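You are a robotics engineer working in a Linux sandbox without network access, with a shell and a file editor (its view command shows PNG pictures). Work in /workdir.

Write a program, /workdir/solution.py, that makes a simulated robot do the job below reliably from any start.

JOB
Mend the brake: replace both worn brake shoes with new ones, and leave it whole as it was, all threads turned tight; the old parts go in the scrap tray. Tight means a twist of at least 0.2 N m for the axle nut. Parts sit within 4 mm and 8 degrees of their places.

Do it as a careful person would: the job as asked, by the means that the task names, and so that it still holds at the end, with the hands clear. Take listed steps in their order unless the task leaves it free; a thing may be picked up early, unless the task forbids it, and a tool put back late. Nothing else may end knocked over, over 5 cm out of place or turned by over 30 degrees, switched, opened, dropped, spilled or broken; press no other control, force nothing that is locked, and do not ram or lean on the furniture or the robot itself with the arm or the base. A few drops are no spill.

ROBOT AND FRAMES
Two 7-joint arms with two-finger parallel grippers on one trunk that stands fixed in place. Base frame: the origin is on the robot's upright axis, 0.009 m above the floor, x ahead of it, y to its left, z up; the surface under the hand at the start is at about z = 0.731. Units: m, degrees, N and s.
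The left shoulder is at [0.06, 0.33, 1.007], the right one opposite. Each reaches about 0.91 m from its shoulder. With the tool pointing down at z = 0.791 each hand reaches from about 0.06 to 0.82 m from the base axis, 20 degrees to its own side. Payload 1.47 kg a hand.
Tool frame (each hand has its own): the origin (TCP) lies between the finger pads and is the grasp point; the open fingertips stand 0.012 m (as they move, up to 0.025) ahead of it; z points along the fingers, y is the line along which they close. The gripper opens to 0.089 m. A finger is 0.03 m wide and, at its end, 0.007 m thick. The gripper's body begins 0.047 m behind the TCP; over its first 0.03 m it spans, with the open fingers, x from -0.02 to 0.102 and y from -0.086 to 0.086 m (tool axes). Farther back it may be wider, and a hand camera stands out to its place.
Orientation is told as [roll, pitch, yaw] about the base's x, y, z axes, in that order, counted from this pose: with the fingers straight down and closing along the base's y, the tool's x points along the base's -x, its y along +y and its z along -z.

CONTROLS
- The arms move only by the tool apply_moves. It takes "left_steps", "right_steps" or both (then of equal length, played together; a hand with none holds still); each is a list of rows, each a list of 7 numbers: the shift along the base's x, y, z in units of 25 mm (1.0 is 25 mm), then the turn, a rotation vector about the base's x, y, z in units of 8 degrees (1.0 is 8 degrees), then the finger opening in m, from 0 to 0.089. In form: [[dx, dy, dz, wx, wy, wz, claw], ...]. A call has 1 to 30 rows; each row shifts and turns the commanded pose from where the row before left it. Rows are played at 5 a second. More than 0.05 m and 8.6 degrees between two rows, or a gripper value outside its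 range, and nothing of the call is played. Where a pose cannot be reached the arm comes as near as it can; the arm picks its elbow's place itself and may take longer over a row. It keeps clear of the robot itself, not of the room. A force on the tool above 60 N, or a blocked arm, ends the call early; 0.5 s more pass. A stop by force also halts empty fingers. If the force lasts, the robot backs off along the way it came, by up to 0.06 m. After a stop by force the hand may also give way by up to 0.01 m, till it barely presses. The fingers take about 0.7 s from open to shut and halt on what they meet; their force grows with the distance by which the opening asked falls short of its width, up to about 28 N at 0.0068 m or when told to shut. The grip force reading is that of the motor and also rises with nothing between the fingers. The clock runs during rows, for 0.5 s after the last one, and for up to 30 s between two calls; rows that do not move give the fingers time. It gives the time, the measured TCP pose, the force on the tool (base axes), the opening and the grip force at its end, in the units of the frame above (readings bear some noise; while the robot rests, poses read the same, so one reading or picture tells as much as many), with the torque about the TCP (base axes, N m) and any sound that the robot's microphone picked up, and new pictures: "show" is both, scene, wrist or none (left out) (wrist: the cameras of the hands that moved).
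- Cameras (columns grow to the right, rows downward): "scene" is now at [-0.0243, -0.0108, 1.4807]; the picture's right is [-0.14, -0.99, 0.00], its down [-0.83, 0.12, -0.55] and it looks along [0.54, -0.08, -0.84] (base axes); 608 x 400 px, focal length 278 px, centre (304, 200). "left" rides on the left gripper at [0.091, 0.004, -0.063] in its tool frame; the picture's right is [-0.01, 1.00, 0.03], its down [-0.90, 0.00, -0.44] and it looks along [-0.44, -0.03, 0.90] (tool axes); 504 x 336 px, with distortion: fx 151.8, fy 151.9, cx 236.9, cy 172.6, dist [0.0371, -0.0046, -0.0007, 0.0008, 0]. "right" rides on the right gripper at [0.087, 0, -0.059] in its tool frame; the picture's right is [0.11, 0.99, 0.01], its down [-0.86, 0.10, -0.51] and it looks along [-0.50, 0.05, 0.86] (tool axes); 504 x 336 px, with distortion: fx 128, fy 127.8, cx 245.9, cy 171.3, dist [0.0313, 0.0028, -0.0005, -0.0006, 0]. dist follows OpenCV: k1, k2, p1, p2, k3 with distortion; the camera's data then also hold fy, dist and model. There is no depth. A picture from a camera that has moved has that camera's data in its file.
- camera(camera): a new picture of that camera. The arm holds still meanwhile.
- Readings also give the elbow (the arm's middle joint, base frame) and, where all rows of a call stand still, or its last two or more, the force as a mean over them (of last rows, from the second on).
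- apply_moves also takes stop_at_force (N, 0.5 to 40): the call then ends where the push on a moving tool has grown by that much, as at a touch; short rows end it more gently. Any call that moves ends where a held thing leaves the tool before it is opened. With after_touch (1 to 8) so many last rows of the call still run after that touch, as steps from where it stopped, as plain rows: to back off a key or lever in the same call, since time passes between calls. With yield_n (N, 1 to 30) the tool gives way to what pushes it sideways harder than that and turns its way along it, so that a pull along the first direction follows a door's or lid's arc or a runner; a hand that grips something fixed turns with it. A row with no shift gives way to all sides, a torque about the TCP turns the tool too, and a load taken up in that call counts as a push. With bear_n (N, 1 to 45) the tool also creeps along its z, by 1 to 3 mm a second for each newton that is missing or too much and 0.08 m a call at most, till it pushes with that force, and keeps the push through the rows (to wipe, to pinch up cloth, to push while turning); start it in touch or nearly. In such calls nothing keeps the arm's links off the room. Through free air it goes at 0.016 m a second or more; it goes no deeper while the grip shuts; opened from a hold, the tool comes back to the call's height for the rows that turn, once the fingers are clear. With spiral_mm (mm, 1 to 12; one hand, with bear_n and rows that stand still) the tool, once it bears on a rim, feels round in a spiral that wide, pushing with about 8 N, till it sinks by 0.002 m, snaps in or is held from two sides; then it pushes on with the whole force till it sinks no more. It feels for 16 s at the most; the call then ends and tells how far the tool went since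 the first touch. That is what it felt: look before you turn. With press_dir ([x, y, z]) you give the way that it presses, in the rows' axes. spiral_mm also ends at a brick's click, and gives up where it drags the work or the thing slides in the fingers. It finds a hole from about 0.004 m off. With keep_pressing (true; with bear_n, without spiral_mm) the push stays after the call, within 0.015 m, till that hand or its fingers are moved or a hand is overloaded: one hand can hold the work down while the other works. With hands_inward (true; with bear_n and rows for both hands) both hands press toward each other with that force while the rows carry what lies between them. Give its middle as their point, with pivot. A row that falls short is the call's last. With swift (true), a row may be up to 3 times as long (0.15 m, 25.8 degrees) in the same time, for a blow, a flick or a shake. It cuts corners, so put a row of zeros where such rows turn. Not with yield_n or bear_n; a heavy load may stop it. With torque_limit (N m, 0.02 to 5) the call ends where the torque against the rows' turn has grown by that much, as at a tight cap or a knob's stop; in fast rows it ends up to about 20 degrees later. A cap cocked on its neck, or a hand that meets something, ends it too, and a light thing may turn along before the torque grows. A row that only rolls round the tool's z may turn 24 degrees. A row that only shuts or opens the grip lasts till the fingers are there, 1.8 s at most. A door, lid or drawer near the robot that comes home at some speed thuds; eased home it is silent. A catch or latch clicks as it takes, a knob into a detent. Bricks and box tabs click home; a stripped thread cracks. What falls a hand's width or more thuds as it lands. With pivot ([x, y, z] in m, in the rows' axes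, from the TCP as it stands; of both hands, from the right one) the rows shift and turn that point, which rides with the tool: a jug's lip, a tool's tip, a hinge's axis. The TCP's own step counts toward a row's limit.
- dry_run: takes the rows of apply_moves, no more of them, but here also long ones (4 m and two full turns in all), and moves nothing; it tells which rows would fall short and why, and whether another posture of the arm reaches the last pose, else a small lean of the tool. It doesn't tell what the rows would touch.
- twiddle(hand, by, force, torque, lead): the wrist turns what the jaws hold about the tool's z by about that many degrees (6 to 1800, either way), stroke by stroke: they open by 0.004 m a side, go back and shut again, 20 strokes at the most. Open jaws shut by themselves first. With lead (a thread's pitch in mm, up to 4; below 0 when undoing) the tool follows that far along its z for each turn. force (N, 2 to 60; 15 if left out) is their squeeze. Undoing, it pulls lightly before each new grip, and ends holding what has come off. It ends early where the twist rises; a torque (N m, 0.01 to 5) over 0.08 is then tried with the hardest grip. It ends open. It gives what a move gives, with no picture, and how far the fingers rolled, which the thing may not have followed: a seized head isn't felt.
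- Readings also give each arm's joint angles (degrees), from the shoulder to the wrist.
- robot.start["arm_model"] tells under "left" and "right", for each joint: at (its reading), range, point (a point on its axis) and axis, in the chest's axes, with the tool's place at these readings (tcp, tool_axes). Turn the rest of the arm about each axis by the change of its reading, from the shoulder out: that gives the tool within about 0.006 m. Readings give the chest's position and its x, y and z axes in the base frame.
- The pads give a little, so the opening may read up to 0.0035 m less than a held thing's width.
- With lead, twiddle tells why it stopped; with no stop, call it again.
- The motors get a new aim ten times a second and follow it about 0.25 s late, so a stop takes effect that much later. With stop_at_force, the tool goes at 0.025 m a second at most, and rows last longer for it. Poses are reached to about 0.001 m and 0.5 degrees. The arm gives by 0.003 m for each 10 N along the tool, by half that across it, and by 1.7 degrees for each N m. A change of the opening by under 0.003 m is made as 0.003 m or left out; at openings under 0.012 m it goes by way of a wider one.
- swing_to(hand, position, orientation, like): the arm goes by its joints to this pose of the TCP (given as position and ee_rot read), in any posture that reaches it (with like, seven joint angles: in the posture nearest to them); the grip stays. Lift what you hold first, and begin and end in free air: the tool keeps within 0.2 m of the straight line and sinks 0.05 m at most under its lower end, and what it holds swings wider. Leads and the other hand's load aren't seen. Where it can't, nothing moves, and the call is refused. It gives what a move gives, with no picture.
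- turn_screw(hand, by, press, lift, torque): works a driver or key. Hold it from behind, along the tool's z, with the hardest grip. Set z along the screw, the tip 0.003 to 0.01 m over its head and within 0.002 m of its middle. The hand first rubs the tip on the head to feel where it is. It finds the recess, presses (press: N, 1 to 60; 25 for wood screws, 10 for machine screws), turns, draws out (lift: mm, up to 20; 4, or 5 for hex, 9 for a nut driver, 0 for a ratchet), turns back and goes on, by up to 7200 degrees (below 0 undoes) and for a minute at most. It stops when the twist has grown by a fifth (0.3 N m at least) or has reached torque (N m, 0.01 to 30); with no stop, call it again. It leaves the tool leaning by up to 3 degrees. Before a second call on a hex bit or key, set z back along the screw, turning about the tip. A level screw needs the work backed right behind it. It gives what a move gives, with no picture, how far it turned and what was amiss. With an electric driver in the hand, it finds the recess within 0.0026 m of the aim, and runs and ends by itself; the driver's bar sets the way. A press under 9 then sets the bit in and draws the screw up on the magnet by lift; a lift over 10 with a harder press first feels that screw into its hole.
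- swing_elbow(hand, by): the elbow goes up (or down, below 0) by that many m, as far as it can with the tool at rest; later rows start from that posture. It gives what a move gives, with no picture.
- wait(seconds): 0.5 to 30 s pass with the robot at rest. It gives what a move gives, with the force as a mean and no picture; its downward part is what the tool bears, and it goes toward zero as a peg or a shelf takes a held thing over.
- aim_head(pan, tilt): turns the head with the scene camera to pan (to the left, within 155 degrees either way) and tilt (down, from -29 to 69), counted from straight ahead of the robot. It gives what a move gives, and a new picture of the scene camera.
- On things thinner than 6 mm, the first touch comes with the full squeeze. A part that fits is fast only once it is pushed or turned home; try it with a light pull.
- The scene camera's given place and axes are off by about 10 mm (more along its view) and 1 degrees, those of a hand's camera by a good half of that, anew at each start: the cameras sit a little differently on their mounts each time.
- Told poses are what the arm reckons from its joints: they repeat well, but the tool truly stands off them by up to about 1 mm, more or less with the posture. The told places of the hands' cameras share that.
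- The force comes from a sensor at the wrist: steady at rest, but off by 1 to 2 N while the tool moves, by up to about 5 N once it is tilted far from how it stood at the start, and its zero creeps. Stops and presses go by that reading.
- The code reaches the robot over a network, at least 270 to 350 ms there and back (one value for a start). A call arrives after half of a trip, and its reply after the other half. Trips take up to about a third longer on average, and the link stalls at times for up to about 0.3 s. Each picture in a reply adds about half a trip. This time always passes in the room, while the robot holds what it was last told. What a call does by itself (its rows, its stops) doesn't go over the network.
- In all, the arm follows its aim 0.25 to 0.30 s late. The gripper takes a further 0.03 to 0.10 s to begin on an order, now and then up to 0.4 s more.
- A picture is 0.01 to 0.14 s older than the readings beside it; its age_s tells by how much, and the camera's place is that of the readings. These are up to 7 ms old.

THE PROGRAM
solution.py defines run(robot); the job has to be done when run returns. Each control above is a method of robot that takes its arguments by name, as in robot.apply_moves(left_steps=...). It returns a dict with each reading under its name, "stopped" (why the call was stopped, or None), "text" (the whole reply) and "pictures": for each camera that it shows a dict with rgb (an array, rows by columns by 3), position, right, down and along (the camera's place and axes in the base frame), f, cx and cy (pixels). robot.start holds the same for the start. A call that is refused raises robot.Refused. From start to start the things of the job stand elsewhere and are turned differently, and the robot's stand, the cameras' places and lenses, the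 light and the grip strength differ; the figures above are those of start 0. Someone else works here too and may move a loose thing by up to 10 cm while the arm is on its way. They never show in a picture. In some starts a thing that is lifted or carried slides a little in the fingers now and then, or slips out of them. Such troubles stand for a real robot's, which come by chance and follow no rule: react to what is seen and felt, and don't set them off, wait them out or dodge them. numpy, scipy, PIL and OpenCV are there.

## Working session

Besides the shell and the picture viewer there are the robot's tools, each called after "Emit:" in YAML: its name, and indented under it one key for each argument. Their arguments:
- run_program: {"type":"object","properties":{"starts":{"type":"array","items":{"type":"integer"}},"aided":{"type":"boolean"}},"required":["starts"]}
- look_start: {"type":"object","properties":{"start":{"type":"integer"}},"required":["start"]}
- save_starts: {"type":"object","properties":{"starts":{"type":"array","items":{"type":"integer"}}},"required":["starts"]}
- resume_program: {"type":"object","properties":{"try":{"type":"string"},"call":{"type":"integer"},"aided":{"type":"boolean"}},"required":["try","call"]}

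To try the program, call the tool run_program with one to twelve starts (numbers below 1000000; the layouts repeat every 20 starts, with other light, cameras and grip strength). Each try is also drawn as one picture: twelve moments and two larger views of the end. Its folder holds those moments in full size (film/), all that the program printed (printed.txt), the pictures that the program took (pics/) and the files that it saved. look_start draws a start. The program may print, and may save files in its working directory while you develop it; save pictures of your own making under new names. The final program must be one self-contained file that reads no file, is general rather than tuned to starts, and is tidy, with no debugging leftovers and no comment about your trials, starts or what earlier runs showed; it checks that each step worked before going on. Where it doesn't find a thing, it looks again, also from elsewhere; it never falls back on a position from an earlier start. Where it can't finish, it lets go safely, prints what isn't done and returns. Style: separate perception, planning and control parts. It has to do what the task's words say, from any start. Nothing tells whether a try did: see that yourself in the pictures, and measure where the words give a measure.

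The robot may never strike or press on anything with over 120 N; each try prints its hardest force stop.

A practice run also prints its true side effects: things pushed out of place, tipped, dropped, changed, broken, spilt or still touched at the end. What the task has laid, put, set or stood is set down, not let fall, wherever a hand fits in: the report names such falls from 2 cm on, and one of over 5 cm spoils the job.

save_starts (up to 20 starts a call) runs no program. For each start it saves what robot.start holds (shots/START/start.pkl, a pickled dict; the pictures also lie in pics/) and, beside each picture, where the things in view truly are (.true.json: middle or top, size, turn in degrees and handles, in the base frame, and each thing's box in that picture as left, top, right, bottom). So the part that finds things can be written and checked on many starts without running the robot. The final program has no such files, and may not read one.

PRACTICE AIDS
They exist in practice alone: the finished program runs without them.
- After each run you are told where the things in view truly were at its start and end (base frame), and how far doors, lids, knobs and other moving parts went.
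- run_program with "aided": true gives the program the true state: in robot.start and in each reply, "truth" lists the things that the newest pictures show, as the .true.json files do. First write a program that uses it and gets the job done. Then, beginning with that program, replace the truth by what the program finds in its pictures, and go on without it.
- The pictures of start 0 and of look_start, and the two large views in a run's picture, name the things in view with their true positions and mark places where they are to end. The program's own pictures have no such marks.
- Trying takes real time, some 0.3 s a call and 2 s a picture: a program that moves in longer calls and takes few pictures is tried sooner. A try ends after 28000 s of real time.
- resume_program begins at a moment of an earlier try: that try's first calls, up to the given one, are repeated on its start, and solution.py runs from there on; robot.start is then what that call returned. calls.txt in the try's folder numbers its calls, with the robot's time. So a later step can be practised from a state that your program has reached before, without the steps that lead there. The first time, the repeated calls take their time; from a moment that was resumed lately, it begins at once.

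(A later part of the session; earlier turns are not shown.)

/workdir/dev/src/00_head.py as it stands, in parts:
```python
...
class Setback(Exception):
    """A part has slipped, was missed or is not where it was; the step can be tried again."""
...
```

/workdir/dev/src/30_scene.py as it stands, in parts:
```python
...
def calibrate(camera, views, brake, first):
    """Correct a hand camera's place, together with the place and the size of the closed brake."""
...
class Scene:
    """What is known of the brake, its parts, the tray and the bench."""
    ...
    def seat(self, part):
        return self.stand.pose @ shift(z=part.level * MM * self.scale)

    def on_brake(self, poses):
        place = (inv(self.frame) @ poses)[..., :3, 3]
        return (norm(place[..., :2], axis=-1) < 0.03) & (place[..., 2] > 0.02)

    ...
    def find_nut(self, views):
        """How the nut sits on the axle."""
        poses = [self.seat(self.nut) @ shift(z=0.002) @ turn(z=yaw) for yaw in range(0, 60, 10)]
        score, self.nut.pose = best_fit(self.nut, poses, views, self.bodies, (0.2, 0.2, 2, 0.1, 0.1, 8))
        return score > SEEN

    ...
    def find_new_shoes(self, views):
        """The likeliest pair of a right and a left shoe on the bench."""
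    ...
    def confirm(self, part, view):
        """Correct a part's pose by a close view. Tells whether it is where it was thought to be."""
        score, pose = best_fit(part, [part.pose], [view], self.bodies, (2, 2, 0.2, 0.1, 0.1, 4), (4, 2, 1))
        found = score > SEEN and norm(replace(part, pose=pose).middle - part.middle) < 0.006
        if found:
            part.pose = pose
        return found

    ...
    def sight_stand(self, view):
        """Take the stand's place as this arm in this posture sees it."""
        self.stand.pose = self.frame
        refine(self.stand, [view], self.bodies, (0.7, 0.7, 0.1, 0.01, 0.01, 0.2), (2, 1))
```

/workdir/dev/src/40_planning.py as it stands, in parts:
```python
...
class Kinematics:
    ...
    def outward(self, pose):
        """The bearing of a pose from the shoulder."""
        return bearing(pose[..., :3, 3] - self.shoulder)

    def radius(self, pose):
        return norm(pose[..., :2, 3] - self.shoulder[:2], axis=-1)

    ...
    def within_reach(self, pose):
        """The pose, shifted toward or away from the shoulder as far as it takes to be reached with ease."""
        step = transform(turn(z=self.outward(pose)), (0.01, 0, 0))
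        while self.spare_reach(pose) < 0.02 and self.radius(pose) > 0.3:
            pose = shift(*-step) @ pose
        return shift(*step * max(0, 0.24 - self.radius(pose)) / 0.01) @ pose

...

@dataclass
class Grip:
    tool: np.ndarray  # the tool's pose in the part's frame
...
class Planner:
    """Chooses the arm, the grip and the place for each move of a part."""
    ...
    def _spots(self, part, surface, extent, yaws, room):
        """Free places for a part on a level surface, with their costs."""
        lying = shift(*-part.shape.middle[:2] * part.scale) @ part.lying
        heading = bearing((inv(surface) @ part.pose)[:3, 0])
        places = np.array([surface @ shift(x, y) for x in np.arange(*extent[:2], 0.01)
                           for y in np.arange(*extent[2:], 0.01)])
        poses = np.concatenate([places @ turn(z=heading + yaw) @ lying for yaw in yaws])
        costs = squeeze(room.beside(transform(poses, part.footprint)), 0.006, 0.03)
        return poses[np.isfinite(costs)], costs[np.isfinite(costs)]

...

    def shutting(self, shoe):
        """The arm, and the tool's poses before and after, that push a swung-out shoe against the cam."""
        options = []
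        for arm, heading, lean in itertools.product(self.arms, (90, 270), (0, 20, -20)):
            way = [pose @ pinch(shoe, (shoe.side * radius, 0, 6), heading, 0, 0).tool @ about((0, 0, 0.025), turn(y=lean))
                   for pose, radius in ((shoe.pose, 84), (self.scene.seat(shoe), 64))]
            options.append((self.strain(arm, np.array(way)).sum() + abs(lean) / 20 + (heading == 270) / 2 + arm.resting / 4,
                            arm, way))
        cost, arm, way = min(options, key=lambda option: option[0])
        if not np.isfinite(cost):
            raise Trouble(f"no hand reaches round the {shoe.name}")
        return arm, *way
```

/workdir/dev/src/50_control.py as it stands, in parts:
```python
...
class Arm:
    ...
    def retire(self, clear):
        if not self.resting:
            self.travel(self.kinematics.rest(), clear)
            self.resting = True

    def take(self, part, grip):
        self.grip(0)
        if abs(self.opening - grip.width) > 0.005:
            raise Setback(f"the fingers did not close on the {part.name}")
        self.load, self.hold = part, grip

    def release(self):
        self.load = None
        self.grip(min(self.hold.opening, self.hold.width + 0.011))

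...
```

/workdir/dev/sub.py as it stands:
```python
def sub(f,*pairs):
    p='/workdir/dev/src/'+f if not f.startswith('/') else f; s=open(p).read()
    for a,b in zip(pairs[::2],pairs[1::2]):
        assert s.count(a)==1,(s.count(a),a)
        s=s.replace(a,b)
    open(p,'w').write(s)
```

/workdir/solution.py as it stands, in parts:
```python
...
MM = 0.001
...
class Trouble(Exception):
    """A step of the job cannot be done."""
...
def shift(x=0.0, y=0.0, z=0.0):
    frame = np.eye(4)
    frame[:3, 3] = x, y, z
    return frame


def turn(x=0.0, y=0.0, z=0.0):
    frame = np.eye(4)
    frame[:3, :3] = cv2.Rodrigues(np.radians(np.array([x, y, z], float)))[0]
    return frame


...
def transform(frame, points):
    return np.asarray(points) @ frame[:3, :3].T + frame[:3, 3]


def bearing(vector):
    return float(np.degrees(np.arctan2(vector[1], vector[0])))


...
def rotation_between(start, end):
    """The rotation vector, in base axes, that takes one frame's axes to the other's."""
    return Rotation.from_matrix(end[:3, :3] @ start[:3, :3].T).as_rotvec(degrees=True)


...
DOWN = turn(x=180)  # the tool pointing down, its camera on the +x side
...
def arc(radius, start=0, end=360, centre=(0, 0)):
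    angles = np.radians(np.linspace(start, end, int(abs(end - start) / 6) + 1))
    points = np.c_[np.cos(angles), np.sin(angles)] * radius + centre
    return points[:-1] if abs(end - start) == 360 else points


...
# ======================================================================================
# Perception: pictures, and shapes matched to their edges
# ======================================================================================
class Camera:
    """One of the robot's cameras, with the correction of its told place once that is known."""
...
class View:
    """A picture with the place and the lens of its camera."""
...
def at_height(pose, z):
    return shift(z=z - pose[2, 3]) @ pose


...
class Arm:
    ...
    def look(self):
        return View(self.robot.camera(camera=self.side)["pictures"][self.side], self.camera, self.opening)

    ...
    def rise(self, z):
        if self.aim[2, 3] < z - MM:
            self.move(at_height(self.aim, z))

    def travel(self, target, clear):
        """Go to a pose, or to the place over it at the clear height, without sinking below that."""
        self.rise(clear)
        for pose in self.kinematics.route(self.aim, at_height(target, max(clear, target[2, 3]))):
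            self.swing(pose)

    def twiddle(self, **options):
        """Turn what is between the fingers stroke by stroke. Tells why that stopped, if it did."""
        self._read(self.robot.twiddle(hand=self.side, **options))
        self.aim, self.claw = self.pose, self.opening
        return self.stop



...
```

View /workdir/dev/m.png

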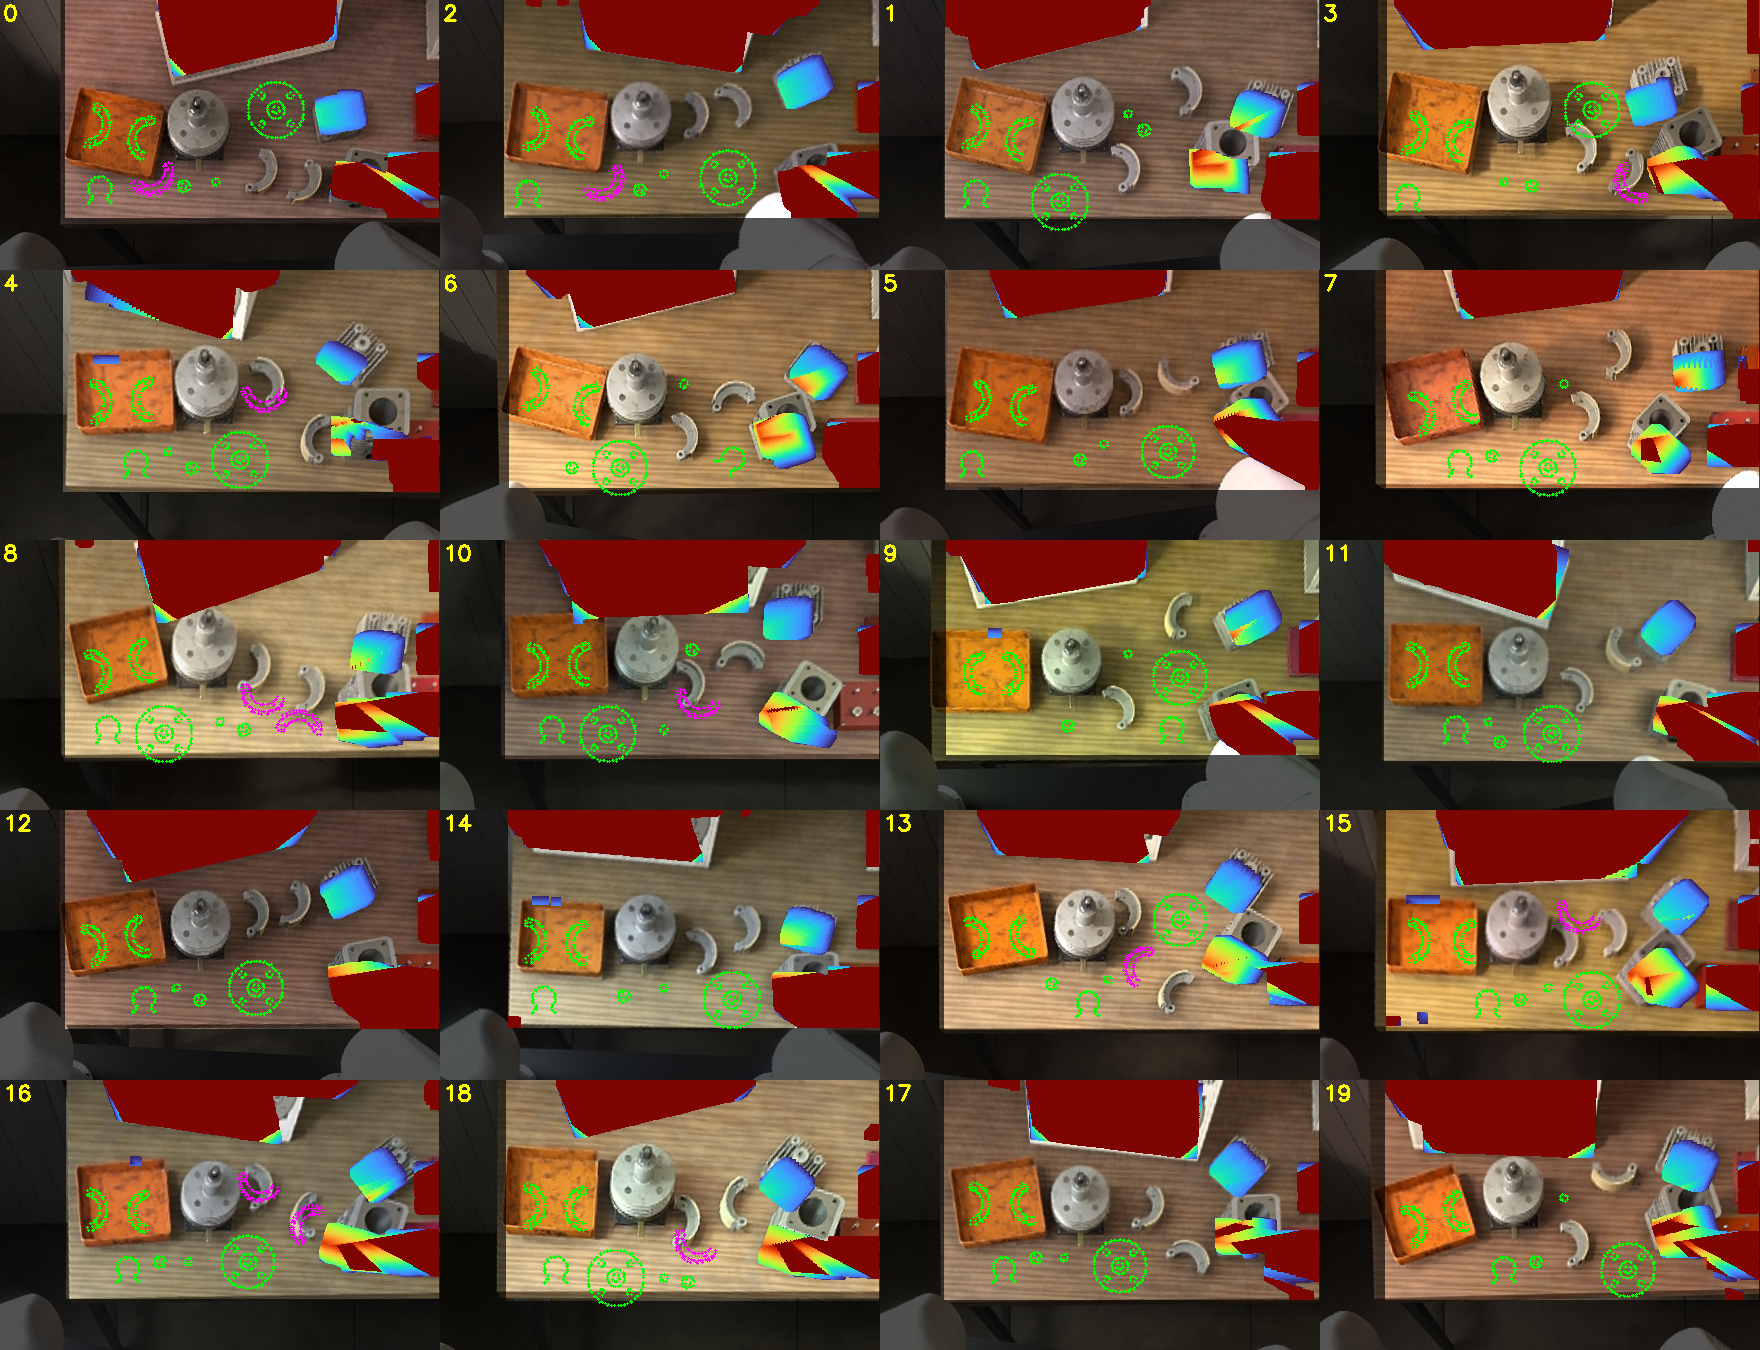

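```bash
cd /workdir/dev && python - <<'E'
from sub import sub
sub('40_planning.py',"0.006, 0.03)","0.006, 0.04)","    def shutting(self, shoe):",'''    def overview(self, arm, x, y):
        """A pose in which the hand's camera looks down on a point of the brake's frame, or from near it."""
        eye = self.scene.frame @ shift(x, min(y, 0.03), 0.3)
        return looking_down(arm, eye)

    def shutting(self, shoe):''',"@dataclass\nclass Grip:",'''def looking_down(arm, eye):
    """The tool's pose that has its camera look straight down from a place, or from as near it as the arm gets."""
    attitude = turn(z=arm.kinematics.outward(eye)) @ turn(y=-27) @ DOWN
    return arm.kinematics.within_reach(shift(*eye[:3, 3]) @ attitude @ shift(*-arm.camera.bracket[:3, 3]))


@dataclass
class Grip:''')
E
cat > src/60_job.py <<'E'
# ======================================================================================
# The job
# ======================================================================================

PITCH = 1.75      # of the axle's thread (mm)
TIGHT = 0.4       # the twist for the nut (N m)
VIEWPOINTS = {"left": ((-0.22, -0.08), (-0.03, -0.16)), "right": ((0.3, -0.02), (0.13, -0.13))}


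class Job:
    ATTEMPTS = 8

    def __init__(self, robot):
        self.robot = robot
        self.arms = [Arm(robot, side) for side in ("left", "right")]
        self.scene = self.planner = None
        self.cruise = BENCH_HEIGHT + CRUISE + 0.01

    def steps(self):
        return [
            ("find the brake, the new shoes and the scrap tray", self.survey),
            ("take off the nut", lambda: self.park(self.scene.nut)),
            ("take off the washer", lambda: self.park(self.scene.washer)),
            ("take off the drum", lambda: self.park(self.scene.drum)),
            ("take off the spring", lambda: self.park(self.scene.spring)),
            ("scrap the right shoe", lambda: self.scrap(self.scene.worn_shoes[0])),
            ("scrap the left shoe", lambda: self.scrap(self.scene.worn_shoes[1])),
            ("fit the right shoe", lambda: self.fit(self.scene.new_shoes[0])),
            ("fit the left shoe", lambda: self.fit(self.scene.new_shoes[1])),
            ("fit the spring", lambda: self.fit(self.scene.spring)),
            ("fit the drum", lambda: self.fit(self.scene.drum)),
            ("fit the washer", lambda: self.fit(self.scene.washer)),
            ("fit and tighten the nut", lambda: self.fit(self.scene.nut))]

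    def send(self, arm, target):
        """Bring an arm to a pose, or over it, with the other arm out of the way."""
        for other in self.arms:
            if other is not arm:
                other.retire(self.cruise)
        arm.travel(target, self.cruise)

    def look_from(self, arm, pose):
        self.send(arm, pose)
        return arm.look()

    # ---- Finding things

    def spot_brake(self):
        for arm in self.arms:
            arm.retire(self.cruise)
        for pan in (0, 25, -25):
            brake = spot_brake(View(self.robot.aim_head(pan=pan, tilt=54)["pictures"]["scene"], Camera("scene")))
            if brake:
                return brake
        raise Trouble("the brake is not to be seen")

    def survey(self):
        brake = self.spot_brake()
        overviews, close_views = [], []
        for arm in sorted(self.arms, key=lambda arm: arm.kinematics.radius(brake.pose)):
            far = [self.look_from(arm, looking_down(arm, brake.pose @ shift(x, y, 0.3))) for x, y in VIEWPOINTS[arm.side]]
            near = []
            for roll, opening in zip((-135, -45, 45, 135), (0.07, 0.05, 0.035, 0.018)):
                arm.grip(opening)
                pose = shift(*brake.pose[:2, 3], self.cruise) @ turn(z=arm.kinematics.outward(brake.pose) + roll) @ DOWN
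                near.append(self.look_from(arm, arm.kinematics.within_reach(pose)))
            calibrate(arm.camera, far + near, brake, first=not overviews)
            overviews, close_views = overviews + far, close_views + near
        scene = self.scene = Scene(brake)
        self.planner, self.cruise = Planner(scene, self.arms), scene.cruise
        if not scene.find_nut(close_views):
            raise Trouble("the axle nut is not to be seen")
        scene.tray = next(filter(None, map(scene.bench.find_tray, overviews)), None)
        if not scene.tray or not scene.find_new_shoes(overviews):
            raise Trouble("the tray or the new shoes are not to be seen")
        scene.bench.survey(overviews + close_views, [brake], scene.bodies)

    # ---- Taking a part

    def fetch(self, part, move):
        arm, grip = move.arm, move.grip
        arm.grip(grip.opening)
        if not self.scene.confirm(part, self.look_from(arm, part.pose @ grip.tool)):
            raise Setback(f"the {part.name} is not where it was")
        hover = shift(z=0.028)
        arm.move(hover @ part.pose @ grip.tool, step=0.005, touch=8)
        if not self.scene.confirm(part, arm.look()):
            raise Setback(f"the {part.name} is not where it was")
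        arm.move(hover @ part.pose @ grip.tool)
        if not arm.move(part.pose @ grip.tool, step=0.003, touch=6) and arm.pose[2, 3] > (part.pose @ grip.tool)[2, 3] + 0.002:
            raise Setback(f"the fingers met something beside the {part.name}")
        if part is self.scene.nut and self.scene.on_brake(part.pose):
            self.unscrew(arm)
        arm.take(part, grip)
        if not arm.move(shift(z=max(0.02, (part.entry - part.level + 6) * MM * self.scene.on_brake(part.pose))) @ arm.aim, step=0.005, touch=25):
            raise Setback(f"the {part.name} does not come free")

    def centre_on_axle(self, arm):
        upright = turn(z=bearing(arm.pose[:3, 0])) @ DOWN
        arm.move(shift(*self.scene.stand.pose[:2, 3], arm.pose[2, 3]) @ upright)

    def unscrew(self, arm):
        for _ in range(10):
            if "come off" in arm.twiddle(by=-720, force=30, lead=-PITCH * self.scene.scale):
                return
            self.centre_on_axle(arm)
        raise Trouble("the axle nut does not come off")

    # ---- Putting a part down

    def set_down(self, part, move):
        arm = move.arm
        self.follow(arm, self.look_from(arm, at_height(move.goal @ arm.hold.tool, self.carrying_height(arm))))
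        target = move.goal @ arm.hold.tool
        arm.move(at_height(target, arm.aim[2, 3]))
        arm.move(shift(z=0.008) @ target, step=0.005, touch=8)
        arm.move(shift(z=-0.005) @ target, step=0.0015, touch=4)
        if arm.pose[2, 3] > target[2, 3] + 0.006:
            raise Setback(f"something is in the way of the {part.name}")
        arm.release()
        part.pose = move.goal
        arm.move(shift(z=0.03) @ arm.aim, step=0.01)
        if not self.scene.confirm(part, arm.look()):
            raise Setback(f"the {part.name} does not lie where it was put")

    def carrying_height(self, arm):
        return self.cruise + 0.03 * (arm.load is self.scene.drum)

    def follow(self, arm, view):
        if not self.scene.follow(arm.load, view):
            raise Setback(f"the {arm.load.name} has shifted in the fingers")
        arm.hold = replace(arm.hold, tool=inv(arm.load.pose) @ arm.pose)

    def insert(self, part, move):
        arm, scene = move.arm, self.scene
        depth = (part.entry - part.level) * MM * scene.scale
        on_stand = inv(scene.stand.pose) @ move.goal
        self.send(arm, at_height(move.goal @ arm.hold.tool, self.carrying_height(arm)))
        arm.move(shift(z=depth + 0.008) @ move.goal @ arm.hold.tool, step=0.005, touch=8)
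        view = arm.look()
        self.follow(arm, view)
        scene.sight_stand(view)
        goal = scene.stand.pose @ on_stand
        for dx, dy in [(0, 0), *arc(0.0012)[::10], *arc(0.0024)[::6]]:
            target = shift(dx, dy) @ goal @ arm.hold.tool
            arm.move(shift(z=depth + 0.004) @ target)
            arm.move(shift(z=-0.004) @ target, step=0.0015, touch=10 if part is scene.drum else 4)
            if part is scene.nut or arm.pose[2, 3] < target[2, 3] + 0.0025:
                break
            arm.move(shift(z=0.003) @ arm.aim)
        else:
            raise Setback(f"the {part.name} does not go into its place")
        if part is scene.nut:
            arm.load = None
            self.screw_on(arm)
        arm.release()
        part.pose = goal
        arm.move(shift(z=0.03) @ arm.aim, step=0.01)
        if part is not scene.nut and not scene.confirm(part, arm.look()):
            raise Setback(f"the {part.name} does not sit in its place")

    def screw_on(self, arm):
        for _ in range(10):
            stop = arm.twiddle(by=540, force=30, lead=PITCH * self.scene.scale, torque=TIGHT)
            if "torque" in stop or "twist" in stop:
                return
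            self.centre_on_axle(arm)
        raise Trouble("the axle nut does not get tight")

    def shut(self, shoe):
        arm, start, end = self.planner.shutting(shoe)
        arm.rise(self.cruise)
        arm.grip(0)
        self.send(arm, start)
        arm.move(start, step=0.005, touch=8)
        arm.move(end, step=0.0015, touch=6)
        arm.move(shift(*0.3 * (start - end)[:3, 3]) @ arm.aim)
        arm.move(shift(z=0.04) @ arm.aim)
        shoe.pose = self.scene.seat(shoe)
        if not self.scene.confirm(shoe, arm.look()):
            raise Trouble(f"the {shoe.name} does not shut")

    # ---- Whole steps

    def carry(self, part, plan):
        for _ in range(self.ATTEMPTS):
            move = plan(part)
            self.fetch(part, move)
            if self.scene.on_brake(move.goal):
                self.insert(part, move)
            else:
                self.set_down(part, move)
            if not move.stopover:
                return
        raise Trouble(f"the {part.name} could not be moved")

    def park(self, part):
        self.carry(part, self.planner.parking)

    def scrap(self, shoe):
        self.carry(shoe, self.planner.scrapping)

    def fit(self, part):
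        self.carry(part, self.planner.fitting)
        if part.side:
            self.shut(part)

    def withdraw(self):
        for arm in self.arms:
            if not arm.load:
                arm.retire(self.cruise)


def run(robot):
    job = Job(robot)
    steps = job.steps()
    try:
        while steps:
            steps[0][1]()
            steps.pop(0)
        print("The brake has its new shoes and is closed tight; the worn shoes lie in the scrap tray.")
    except (Trouble, Setback, robot.Refused) as trouble:
        print(f"Stopped: {trouble}. Not done: {'; '.join(name for name, _ in steps)}.")
    job.withdraw()
E
cat > dbg.py <<'E'


# ---------------- practice logging ----------------
import pickle, traceback, time as _time
np.set_printoptions(precision=1,suppress=True,linewidth=200)
LOG=[]; STATE={'n':0,'truth':[], 't':0}
TRUE={'axle nut':'axle nut','washer':'axle washer','drum':'ribbed alloy drum','return spring':'horseshoe return spring','worn':'worn brake shoe','new':'new brake shoe'}
def say(*a): print('[%d %.0fs]'%(STATE['n'],STATE['t']),*a)
class Spy:
    def __init__(s,r): s.r=r; s.start=r.start; s.Refused=r.Refused
    def __getattr__(s,k):
        def f(**kw):
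            STATE['n']+=1
            r=getattr(s.r,k)(**kw); STATE['t']=r.get('time_s',STATE['t'])
            for name,p in (r.get('pictures') or {}).items():
                STATE['truth']=r.get('truth') or []; job=STATE['job']; arm={a.side:a for a in job.arms}.get(name)
                sc=job.scene
                LOG.append(dict(tag=[x.name for x in traceback.extract_stack() if x.name not in('f','g','<lambda>','run','look','look_from')][-1],n=STATE['n'],cam=name,pic=p,opening=arm and arm.opening,bracket=arm and arm.camera.bracket,truth=r.get('truth'),
                    load=arm and arm.load and arm.load.name,parts=sc and {q.name:q.pose for q in sc.parts},tray=sc and sc.tray and (sc.tray.pose,sc.tray.scale)))
            if r.get('stopped') or k=='twiddle':
                side=kw.get('hand') or ('left' if 'left_steps' in kw else 'right')
                say('  ',k,side[0],'STOP',(r.get('stopped') or '')[:150 if k=='twiddle' else 24],np.array(r[side+'_position'])*1000,r[side+'_force'],r[side+'_gripper_width'],(r[side+'_ee_rot'],r[side+'_torque']) if k=='twiddle' else '')
            for key in r:
                if 'sound' in key and r[key]: say('   SOUND',r[key])
            return r
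        return f
def off(part):
    ts=[t for t in STATE['truth'] if t['name']==(TRUE.get(part.name) or TRUE[part.name.split()[0]])]
    c=transform(part.placing,{'washer':(0,0,2.5),'axle nut':(0,0,5.5),'drum':(0,0,31.2),'return spring':(0,-4.7,8)}.get(part.name) or (part.side*(32 if 'new' in part.name else 30.7),0,12))
    if not ts: return ''
    t=min(ts,key=lambda t:norm(c-t['centre'])); return 'err %s yaw %.0f/%s tilt %s'%((c-t['centre'])*1000,bearing(part.pose[:3,0]),t.get('yaw'),t.get('tilt'))
def trace(cls,name,show):
    f=getattr(cls,name)
    def g(*a,**k):
        before=a[1].pose if len(a)>1 and isinstance(a[1],Part) else None
        r=f(*a,**k); say(name,show(a,r,before)); return r
    setattr(cls,name,g)
_ag=agreement
def agreement(o): STATE['ag']=_ag(o); return STATE['ag']
def moved(a,r,b): return '%s %s ag %.2f moved %s %s %s'%(a[1].name,r,STATE['ag'],(a[1].middle-replace(a[1],pose=b).middle)*1000,rotation_between(b,a[1].pose),off(a[1]))
for n in ('confirm','follow'): trace(Scene,n,moved)
trace(Scene,'sight_stand',lambda a,r,b:'ag %.2f %s'%(STATE['ag'],(a[0].stand.pose-a[0].frame)[:3,3]*1000))
for n in ('parking','scrapping','fitting'): trace(Planner,n,lambda a,r,b:'== %s %s cost %.1f %s %s'%(a[1].name,r.arm.side,r.cost,'STOPOVER'*r.stopover,(r.goal@r.grip.tool)[:3,3]*1000))
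trace(Job,'survey',lambda a,r,b:'%s scale %.3f'%(a[0].scene.frame[:3,3]*1000,a[0].scene.scale))
_init=Job.__init__
def _i(s,r): STATE['job']=s; _init(s,r)
Job.__init__=_i
_si=Setback.__init__
Setback.__init__=lambda s,*a:(say('SETBACK',*a),_si(s,*a))[1]
_run=run
def run(robot):
    try: _run(Spy(robot))
    except Exception: print(traceback.format_exc())
    finally:
        job=STATE['job']
        LOG.append(dict(corr={a.side:a.camera.correction for a in job.arms},frame=job.scene and job.scene.frame,scale=job.scene and job.scene.scale))
        pickle.dump(LOG,open('log.pkl','wb')); open('trace.txt','w').write('\n'.join(TRACE)+'\n')
TRACE=[]
def say(*a):
    TRACE.append(' '.join(map(str,('[%d %.0fs]'%(STATE['n'],STATE['t']),*a))))
    if a[0]=='SETBACK': print(TRACE[-1])
E
cat > build.sh <<'E'
cd /workdir; cat dev/src/*.py dev/dbg.py > solution.py; python -c "import solution" && echo built
E
bash build.sh
```

```text
built
```

Emit:
run_program:
  starts: [12]
  aided: true

```text
start 12: the program ran to its end; ended at 980 s after 321 calls; force stops 0; side effects: none; picture: runs/016_start12/film.png
truly, at the start (base frame, m): new brake shoe middle [0.527, -0.206, 0.742], turned -107.0 degrees; new brake shoe middle [0.505, -0.109, 0.742], turned -81.0 degrees; ribbed alloy drum middle [0.449, 0.025, 0.794], turned -87.0 degrees; axle washer middle [0.449, 0.025, 0.826], turned -87.0 degrees; axle nut middle [0.449, 0.025, 0.837], turned -82.0 degrees; scrap top [0.434, 0.235, 0.735], turned -78.0 degrees; scrap tray middle [0.434, 0.235, 0.746], turned -78.0 degrees; cylinder barrel middle [0.356, -0.363, 0.769], turned -76.0 degrees; brake leaflet middle [0.729, 0.036, 0.866], turned -74.0 degrees
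truly, at the end (base frame, m): ribbed alloy drum middle [0.449, 0.025, 0.794], turned -87.0 degrees; axle washer middle [0.449, 0.026, 0.826], turned -88.0 degrees; axle nut middle [0.449, 0.025, 0.834], turned 43.0 degrees; worn brake shoe middle [0.424, 0.284, 0.746], turned -73.0 degrees; worn brake shoe middle [0.446, 0.185, 0.746], turned 108.0 degrees; scrap top [0.434, 0.235, 0.735], turned -78.0 degrees; head washer middle [0.341, -0.479, 0.762], turned -87.0 degrees; head washer middle [0.344, -0.527, 0.762], turned -87.0 degrees; head washer middle [0.347, -0.575, 0.762], turned -87.0 degrees; spark plug middle [0.397, -0.572, 0.773], turned -87.0 degrees; cylinder barrel middle [0.356, -0.363, 0.769], turned -76.0 degrees; reed valve middle [0.402, -0.668, 0.753], turned -87.0 degrees
truly, parts that move: light switch rocker turns from -7 (shut) to 7 (open) degrees: 7 at the start, 7 to 7 on the way, 7 at the end
The brake has its new shoes and is closed tight; the worn shoes lie in the scrap tray.
```

```bash
cd /workdir; cat runs/016_start12/trace.txt; tail -5 runs/016_start12/calls.txt
```

```text
[39 73s] survey [449.2  25.2 730.2] scale 0.958
[39 73s] parking == drum left cost 0.2  [ 337.5 -131.1  793. ]
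[39 73s] parking == axle nut left cost 0.1  [326.1  78.5 757.9]
[45 100s] confirm axle nut True ag 0.46 moved [ 0.7 -0.2  0. ] [-0.   0.  -0.8] err [ 1.1 -0.3  0.2] yaw -21/-82.0 tilt 0
[47 103s] confirm axle nut True ag 0.48 moved [ 0.2 -0.2  0. ] [-0.   0.  -1.2] err [ 1.2 -0.5  0.2] yaw -23/-82.0 tilt 0
[50 159s]    twiddle l STOP  [449.4  24.3 862.8] [0.4, -0.2, 0.0] 0.0284 ([0.3, -0.5, -172.5], [0.02, 0.05, 0.01])
[52 222s]    twiddle l STOP  [448.9  24.4 866.4] [0.4, -0.4, -0.2] 0.0284 ([0.6, -1.0, -171.9], [0.05, 0.05, 0.01])
[54 258s]    twiddle l STOP it has come off its thread and is still held [449.3  24.2 873.2] [0.5, -0.4, -0.2] 0.0181 ([0.3, -0.5, -62.1], [0.05, 0.08, 0.0])
[59 269s] follow axle nut True ag 0.34 moved [ 0.7 -0.2  0.1] [-0.3  0.8  0.1] err [ 0.8 -0.4 -0.2] yaw -20/99.0 tilt 1
[62 279s]    apply_moves l STOP stopped in row 8 (left h [325.1  78.3 758.1] [0.4, 0.0, 0.5] 0.0181 
[65 282s] confirm axle nut True ag 0.53 moved [0.4 0.3 0. ] [-0.  -0.  -0.7] err [ 1.4 -0.2 -0.6] yaw -21/100.0 tilt 0
[65 282s] parking == drum left cost 0.2  [ 337.5 -131.1  793. ]
[65 282s] parking == washer left cost 0.2  [300.5  -3.  756.7]
[69 292s] confirm washer True ag 0.39 moved [ 0.3 -1.3  0. ] [-0.   0.  -0.1] err [ 0.5 -1.1  0.3] yaw -87/-87.0 tilt 0
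[71 294s] confirm washer True ag 0.41 moved [-0.3  0.2  0. ] [-0.   0.  -0.1] err [ 0.2 -0.9  0.3] yaw -87/-87.0 tilt 0
[78 306s] follow washer True ag 0.43 moved [-0.  -0.2  0.2] [-2.1  0.2  0. ] err [ 0.2 -1.3 -0.1] yaw -87/-87.0 tilt 0
[81 317s]    apply_moves l STOP stopped in row 8 (left h [300.2  -3.9 757.3] [0.7, -0.1, 0.3] 0.0305 
[84 320s] confirm washer True ag 0.50 moved [-0.5 -1.2  0. ] [0.  0.  0.1] err [-0.  -2.2 -0.4] yaw -87/-87.0 tilt 0
[84 320s] parking == drum left cost 0.2  [ 337.5 -131.1  793. ]
[88 329s] confirm drum True ag 0.51 moved [ 0.6 -0.6  0.1] [0.1 0.  0. ] err [ 0.8 -0.5 -0.1] yaw -87/-87.0 tilt 0
[90 332s] confirm drum True ag 0.46 moved [ 0.1 -0.1  0.1] [0.  0.  0.1] err [ 0.9 -0.6  0. ] yaw -87/-87.0 tilt 0
[96 345s] follow drum True ag 0.43 moved [-0.2  1.   1.8] [-0.1 -0.7 -0.5] err [ 0.1 -0.5  0.7] yaw -87/-87.0 tilt 0
[99 356s]    apply_moves l STOP stopped in row 7 (left h [ 338.4 -132.3  793.4] [0.7, 0.1, -4.3] 0.0416 
[102 360s] confirm drum True ag 0.48 moved [ 1.2 -0.6  0.3] [0.1 0.  0.3] err [ 0.7 -0.7 -0.6] yaw -87/-86.0 tilt 0
[102 360s] parking == return spring right cost 0.2  [299.7 157.2 757.4]
[109 372s] confirm return spring True ag 0.63 moved [-0. -0. -0.] [ 0.  -0.   0.1] err [ 0.6 -0.1  0.5] yaw -87/-87.0 tilt 0
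[111 377s] confirm return spring True ag 0.66 moved [-0.2 -0.1 -0.2] [-0.  -0.   0.1] err [ 0.5 -0.2  0.4] yaw -87/-87.0 tilt 0
[118 388s] follow return spring True ag 0.61 moved [-0.5  0.2  0. ] [ 0.1 -0.3 -0.2] err [ 0.4  0.  -0. ] yaw -87/-87.0 tilt 6
[121 400s]    apply_moves r STOP stopped in row 9 (right  [300.4 157.6 758.1] [1.0, -0.5, 0.2] 0.0556 
[124 403s] confirm return spring True ag 0.58 moved [-0.8  0.4  0.1] [0.  0.  0.1] err [-0.3  0.2 -0.8] yaw -87/-87.0 tilt 7
[124 403s] scrapping == worn right shoe left cost 0.4  [427.3 256.7 778.9]
[131 419s] confirm worn right shoe True ag 0.44 moved [ 1.  -0.4  0. ] [0.  0.  0.1] err [1.8 1.4 0.2] yaw -87/-87.0 tilt 0
[133 423s] confirm worn right shoe True ag 0.38 moved [ 0.1 -0.7  0. ] [0.  0.  0.7] err [1.9 0.7 0.2] yaw -86/-87.0 tilt 0
[141 437s] follow worn right shoe True ag 0.53 moved [-0.6 -0.2  0.2] [ 0.9 -0.3  2.6] err [ 2.8 -0.8 -0.6] yaw -70/-72.0 tilt 0
[144 447s]    apply_moves l STOP stopped in row 9 (left h [427.3 257.4 779.2] [0.0, 1.0, 0.8] 0.0065 
[147 451s] confirm worn right shoe True ag 0.45 moved [-0.3  0.4 -0. ] [0.  0.  1.4] err [ 2.2 -1.  -0.4] yaw -70/-73.0 tilt 0
[147 451s] scrapping == worn left shoe left cost 0.4  [432.1 206.5 778.9]
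[151 456s] confirm worn left shoe True ag 0.47 moved [-0.3 -0.2  0. ] [-0.  0.  1.] err [ 0.3 -0.6  0.2] yaw -86/93.0 tilt 180
[153 460s] confirm worn left shoe True ag 0.48 moved [ 1.1 -0.3  0. ] [-0.   0.  -2.6] err [ 1.4 -0.9  0.2] yaw -88/93.0 tilt 180
[160 471s] follow worn left shoe True ag 0.47 moved [-1.8 -0.3  0.5] [-0.6 -1.3 -1.3] err [ 0.9  0.2 -0.2] yaw -73/107.0 tilt 179
[163 481s]    apply_moves l STOP stopped in row 9 (left h [434.8 206.6 779.2] [0.3, 0.9, 0.3] 0.0067 
[166 484s] confirm worn left shoe True ag 0.45 moved [ 1.5  1.4 -0. ] [-0.   0.  -3.3] err [ 2.2  1.5 -0.4] yaw -75/108.0 tilt 180
[166 484s] fitting == new right shoe right cost 0.1  [456.1 -43.2 803.7]
[172 498s] confirm new right shoe True ag 0.63 moved [-0.1  0.1  0. ] [ 0.   0.  -0.1] err [ 0.3 -1.1 -0.1] yaw -107/-107.0 tilt 0
[174 503s] confirm new right shoe True ag 0.70 moved [ 0.1  0.1 -0.1] [ 0.   0.  -0.1] err [ 0.4 -1.  -0.2] yaw -107/-107.0 tilt 0
[182 520s] follow new right shoe True ag 0.72 moved [-0.2 -0.7 -0.5] [ 0.6  0.9 -0.4] err [ 0.4 -0.4 -0.7] yaw -70/-71.0 tilt 0
[182 520s] sight_stand ag 0.44 [-0.9 -0.6 -0.1]
[184 526s]    apply_moves r STOP stopped in row 18 (right [456.1 -42.7 804.6] [0.7, 0.8, 0.8] 0.0084 
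[187 530s] confirm new right shoe True ag 0.72 moved [ 1.  -0.2 -0.1] [ 0.   0.  -0.1] err [ 0.8 -0.9  0.1] yaw -70/-70.0 tilt 0
[192 546s]    apply_moves r STOP stopped in row 21 (right [458.4 -46.4 791.7] [0.4, -1.6, 0.4] 0.0 
[195 548s] confirm new right shoe True ag 0.64 moved [ 1.3  0.5 -0. ] [0.  0.  0.2] err [ 1.2 -0.6  0.1] yaw -87/-87.0 tilt 0
[195 548s] fitting == new left shoe left cost 0.0  [459.1  91.7 803.6]
[203 561s] confirm new left shoe True ag 0.51 moved [0.4 0.  0. ] [ 0.  -0.  -0.3] err [-0.7 -1.  -0. ] yaw 99/-81.0 tilt 180
[205 567s] confirm new left shoe True ag 0.68 moved [-0.2 -0.6  0.1] [ 0.  -0.  -0.4] err [-0.9 -1.6  0.1] yaw 98/-81.0 tilt 180
[214 586s] follow new left shoe True ag 0.61 moved [-0.4  1.6  0.2] [-0.4  0.7  0.4] err [ 1.4  0.3 -0. ] yaw -103/77.0 tilt 180
[214 586s] sight_stand ag 0.46 [ 0.2 -0.5  0.1]
[216 592s]    apply_moves l STOP stopped in row 19 (left  [460.7  90.  803.9] [0.4, 0.1, 0.1] 0.0084 
[219 595s] confirm new left shoe True ag 0.65 moved [ 0.7 -0.   0. ] [-0.   0.  -0.4] err [ 2.  -0.4  0.3] yaw -104/77.0 tilt 180
[224 610s]    apply_moves l STOP stopped in row 21 (left  [452.8  96.  794.4] [0.8, 1.2, 0.2] 0.0 
[227 613s] confirm new left shoe True ag 0.55 moved [ 0.  -0.1  0. ] [-0.   0.  -0.7] err [1.8 0.2 0.3] yaw -88/93.0 tilt 180
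[227 613s] fitting == return spring right cost 0.0  [449.3  24.7 801.7]
[234 626s] confirm return spring True ag 0.50 moved [ 0.2  0.4 -0. ] [0.1 0.  0.7] err [-0.   0.6 -0.9] yaw -86/-87.0 tilt 7
[236 632s] confirm return spring True ag 0.60 moved [ 0.1 -0.4 -0. ] [-0.   0.  -0.4] err [ 0.1  0.2 -0.9] yaw -86/-87.0 tilt 7
[244 650s] follow return spring True ag 0.58 moved [-0.2  0.5  1.1] [-0.2  0.3 -0.3] err [-0.4  0.6 -0.4] yaw -87/-88.0 tilt 1
[244 650s] sight_stand ag 0.49 [-0.5  0.  -0.1]
[246 655s]    apply_moves r STOP stopped in row 11 (right [449.4  24.9 799.7] [0.2, -0.7, 1.7] 0.0556 
[249 658s] confirm return spring True ag 0.63 moved [ 0.9 -0.  -0.1] [-0.  -0.  -0.6] err [ 0.1 -0.1  0.3] yaw -87/-87.0 tilt 0
[249 658s] fitting == drum left cost 0.0  [448.7  25.2 826.7]
[256 672s] confirm drum True ag 0.52 moved [0.2 0.1 0.1] [0.1 0.  0.3] err [ 0.9 -0.7 -0.5] yaw -86/-86.0 tilt 0
[258 678s] confirm drum True ag 0.49 moved [-0.2 -0.4  0.3] [ 0.1  0.  -0.4] err [ 0.7 -1.  -0.2] yaw -87/-86.0 tilt 0
[266 692s] follow drum True ag 0.41 moved [0.1 0.  1. ] [-0.7 -0.3  0. ] err [0.7 0.2 0.9] yaw -87/-87.0 tilt 0
[266 692s] sight_stand ag 0.36 [0.6 1.4 0. ]
[269 708s]    apply_moves l STOP stopped in row 28 (left  [449.7  24.7 827.4] [0.5, -1.5, -5.0] 0.0416 
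[272 712s] confirm drum True ag 0.48 moved [ 0.3 -1.5  0.3] [0.  0.  0.2] err [1.  0.1 0.1] yaw -87/-87.0 tilt 0
[272 712s] fitting == washer left cost 0.0  [449.8  26.6 850.4]
[276 718s] confirm washer True ag 0.51 moved [-0.2  2.   0. ] [0. 0. 0.] err [-0.2 -0.2 -0.4] yaw -87/-87.0 tilt 0
[278 724s] confirm washer True ag 0.41 moved [ 0.8 -0.3  0. ] [0. 0. 0.] err [ 0.5 -0.5 -0.4] yaw -87/-87.0 tilt 0
[286 739s] follow washer True ag 0.52 moved [-0.6  0.6  0.1] [-0.5 -1.5 -0. ] err [-0.5 -0.5 -0.3] yaw -87/-87.0 tilt 0
[286 739s] sight_stand ag 0.37 [-0.1  1.3  0. ]
[288 745s]    apply_moves l STOP stopped in row 17 (left  [450.4  24.8 851. ] [0.5, -0.9, 0.7] 0.0305 
[291 748s] confirm washer True ag 0.40 moved [-0.7 -0.7 -0. ] [-0. -0. -0.] err [-0.6 -0.2  0.2] yaw -87/-88.0 tilt 0
[291 748s] fitting == axle nut left cost 0.0  [449.1  26.5 856.3]
[295 755s] confirm axle nut True ag 0.38 moved [-0.1  0.5 -0. ] [-0.  -0.   0.5] err [ 1.3  0.3 -0.6] yaw -21/100.0 tilt 0
[297 761s] confirm axle nut True ag 0.58 moved [ 0.1 -0.7  0. ] [-0.  -0.  -0.8] err [ 1.4 -0.4 -0.6] yaw -22/100.0 tilt 0
[305 775s] follow axle nut True ag 0.38 moved [0.9 0.3 0.4] [ 0.1  0.2 -0.2] err [ 1.7 -0.6 -1.1] yaw -27/93.0 tilt 0
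[305 775s] sight_stand ag 0.37 [1.2 0.2 0. ]
[307 779s]    apply_moves l STOP stopped in row 7 (left h [450.2  24.4 867.3] [0.9, 0.2, 0.5] 0.0181 
[308 817s]    twiddle l STOP  [449.   24.2 865.7] [0.6, 0.3, -0.2] 0.0284 ([0.3, -0.2, 3.1], [-0.03, 0.08, 0.02])
[310 856s]    twiddle l STOP  [449.3  24.3 862.8] [0.6, 0.3, -0.1] 0.0284 ([0.4, 0.0, 3.1], [-0.03, 0.09, 0.02])
[312 896s]    twiddle l STOP  [450.1  24.1 860.7] [0.5, 0.4, 0.0] 0.0284 ([0.6, 0.5, 2.8], [-0.04, 0.08, 0.02])
[314 935s]    twiddle l STOP  [449.6  24.1 858.1] [0.5, 0.1, -0.1] 0.0284 ([0.4, 0.4, 2.2], [-0.01, 0.07, 0.01])
[316 971s]    twiddle l STOP the twist at the wrist rose to the torque asked for [450.2  24.6 856.8] [0.6, 0.2, -0.2] 0.0284 ([-0.3, -0.1, 1.9], [-0.04, 0.08, 0.02])
317 972.6 s apply_moves
318 974.3 s apply_moves
319 975.3 s apply_moves
320 978.0 s swing_to
321 979.9 s swing_to
```

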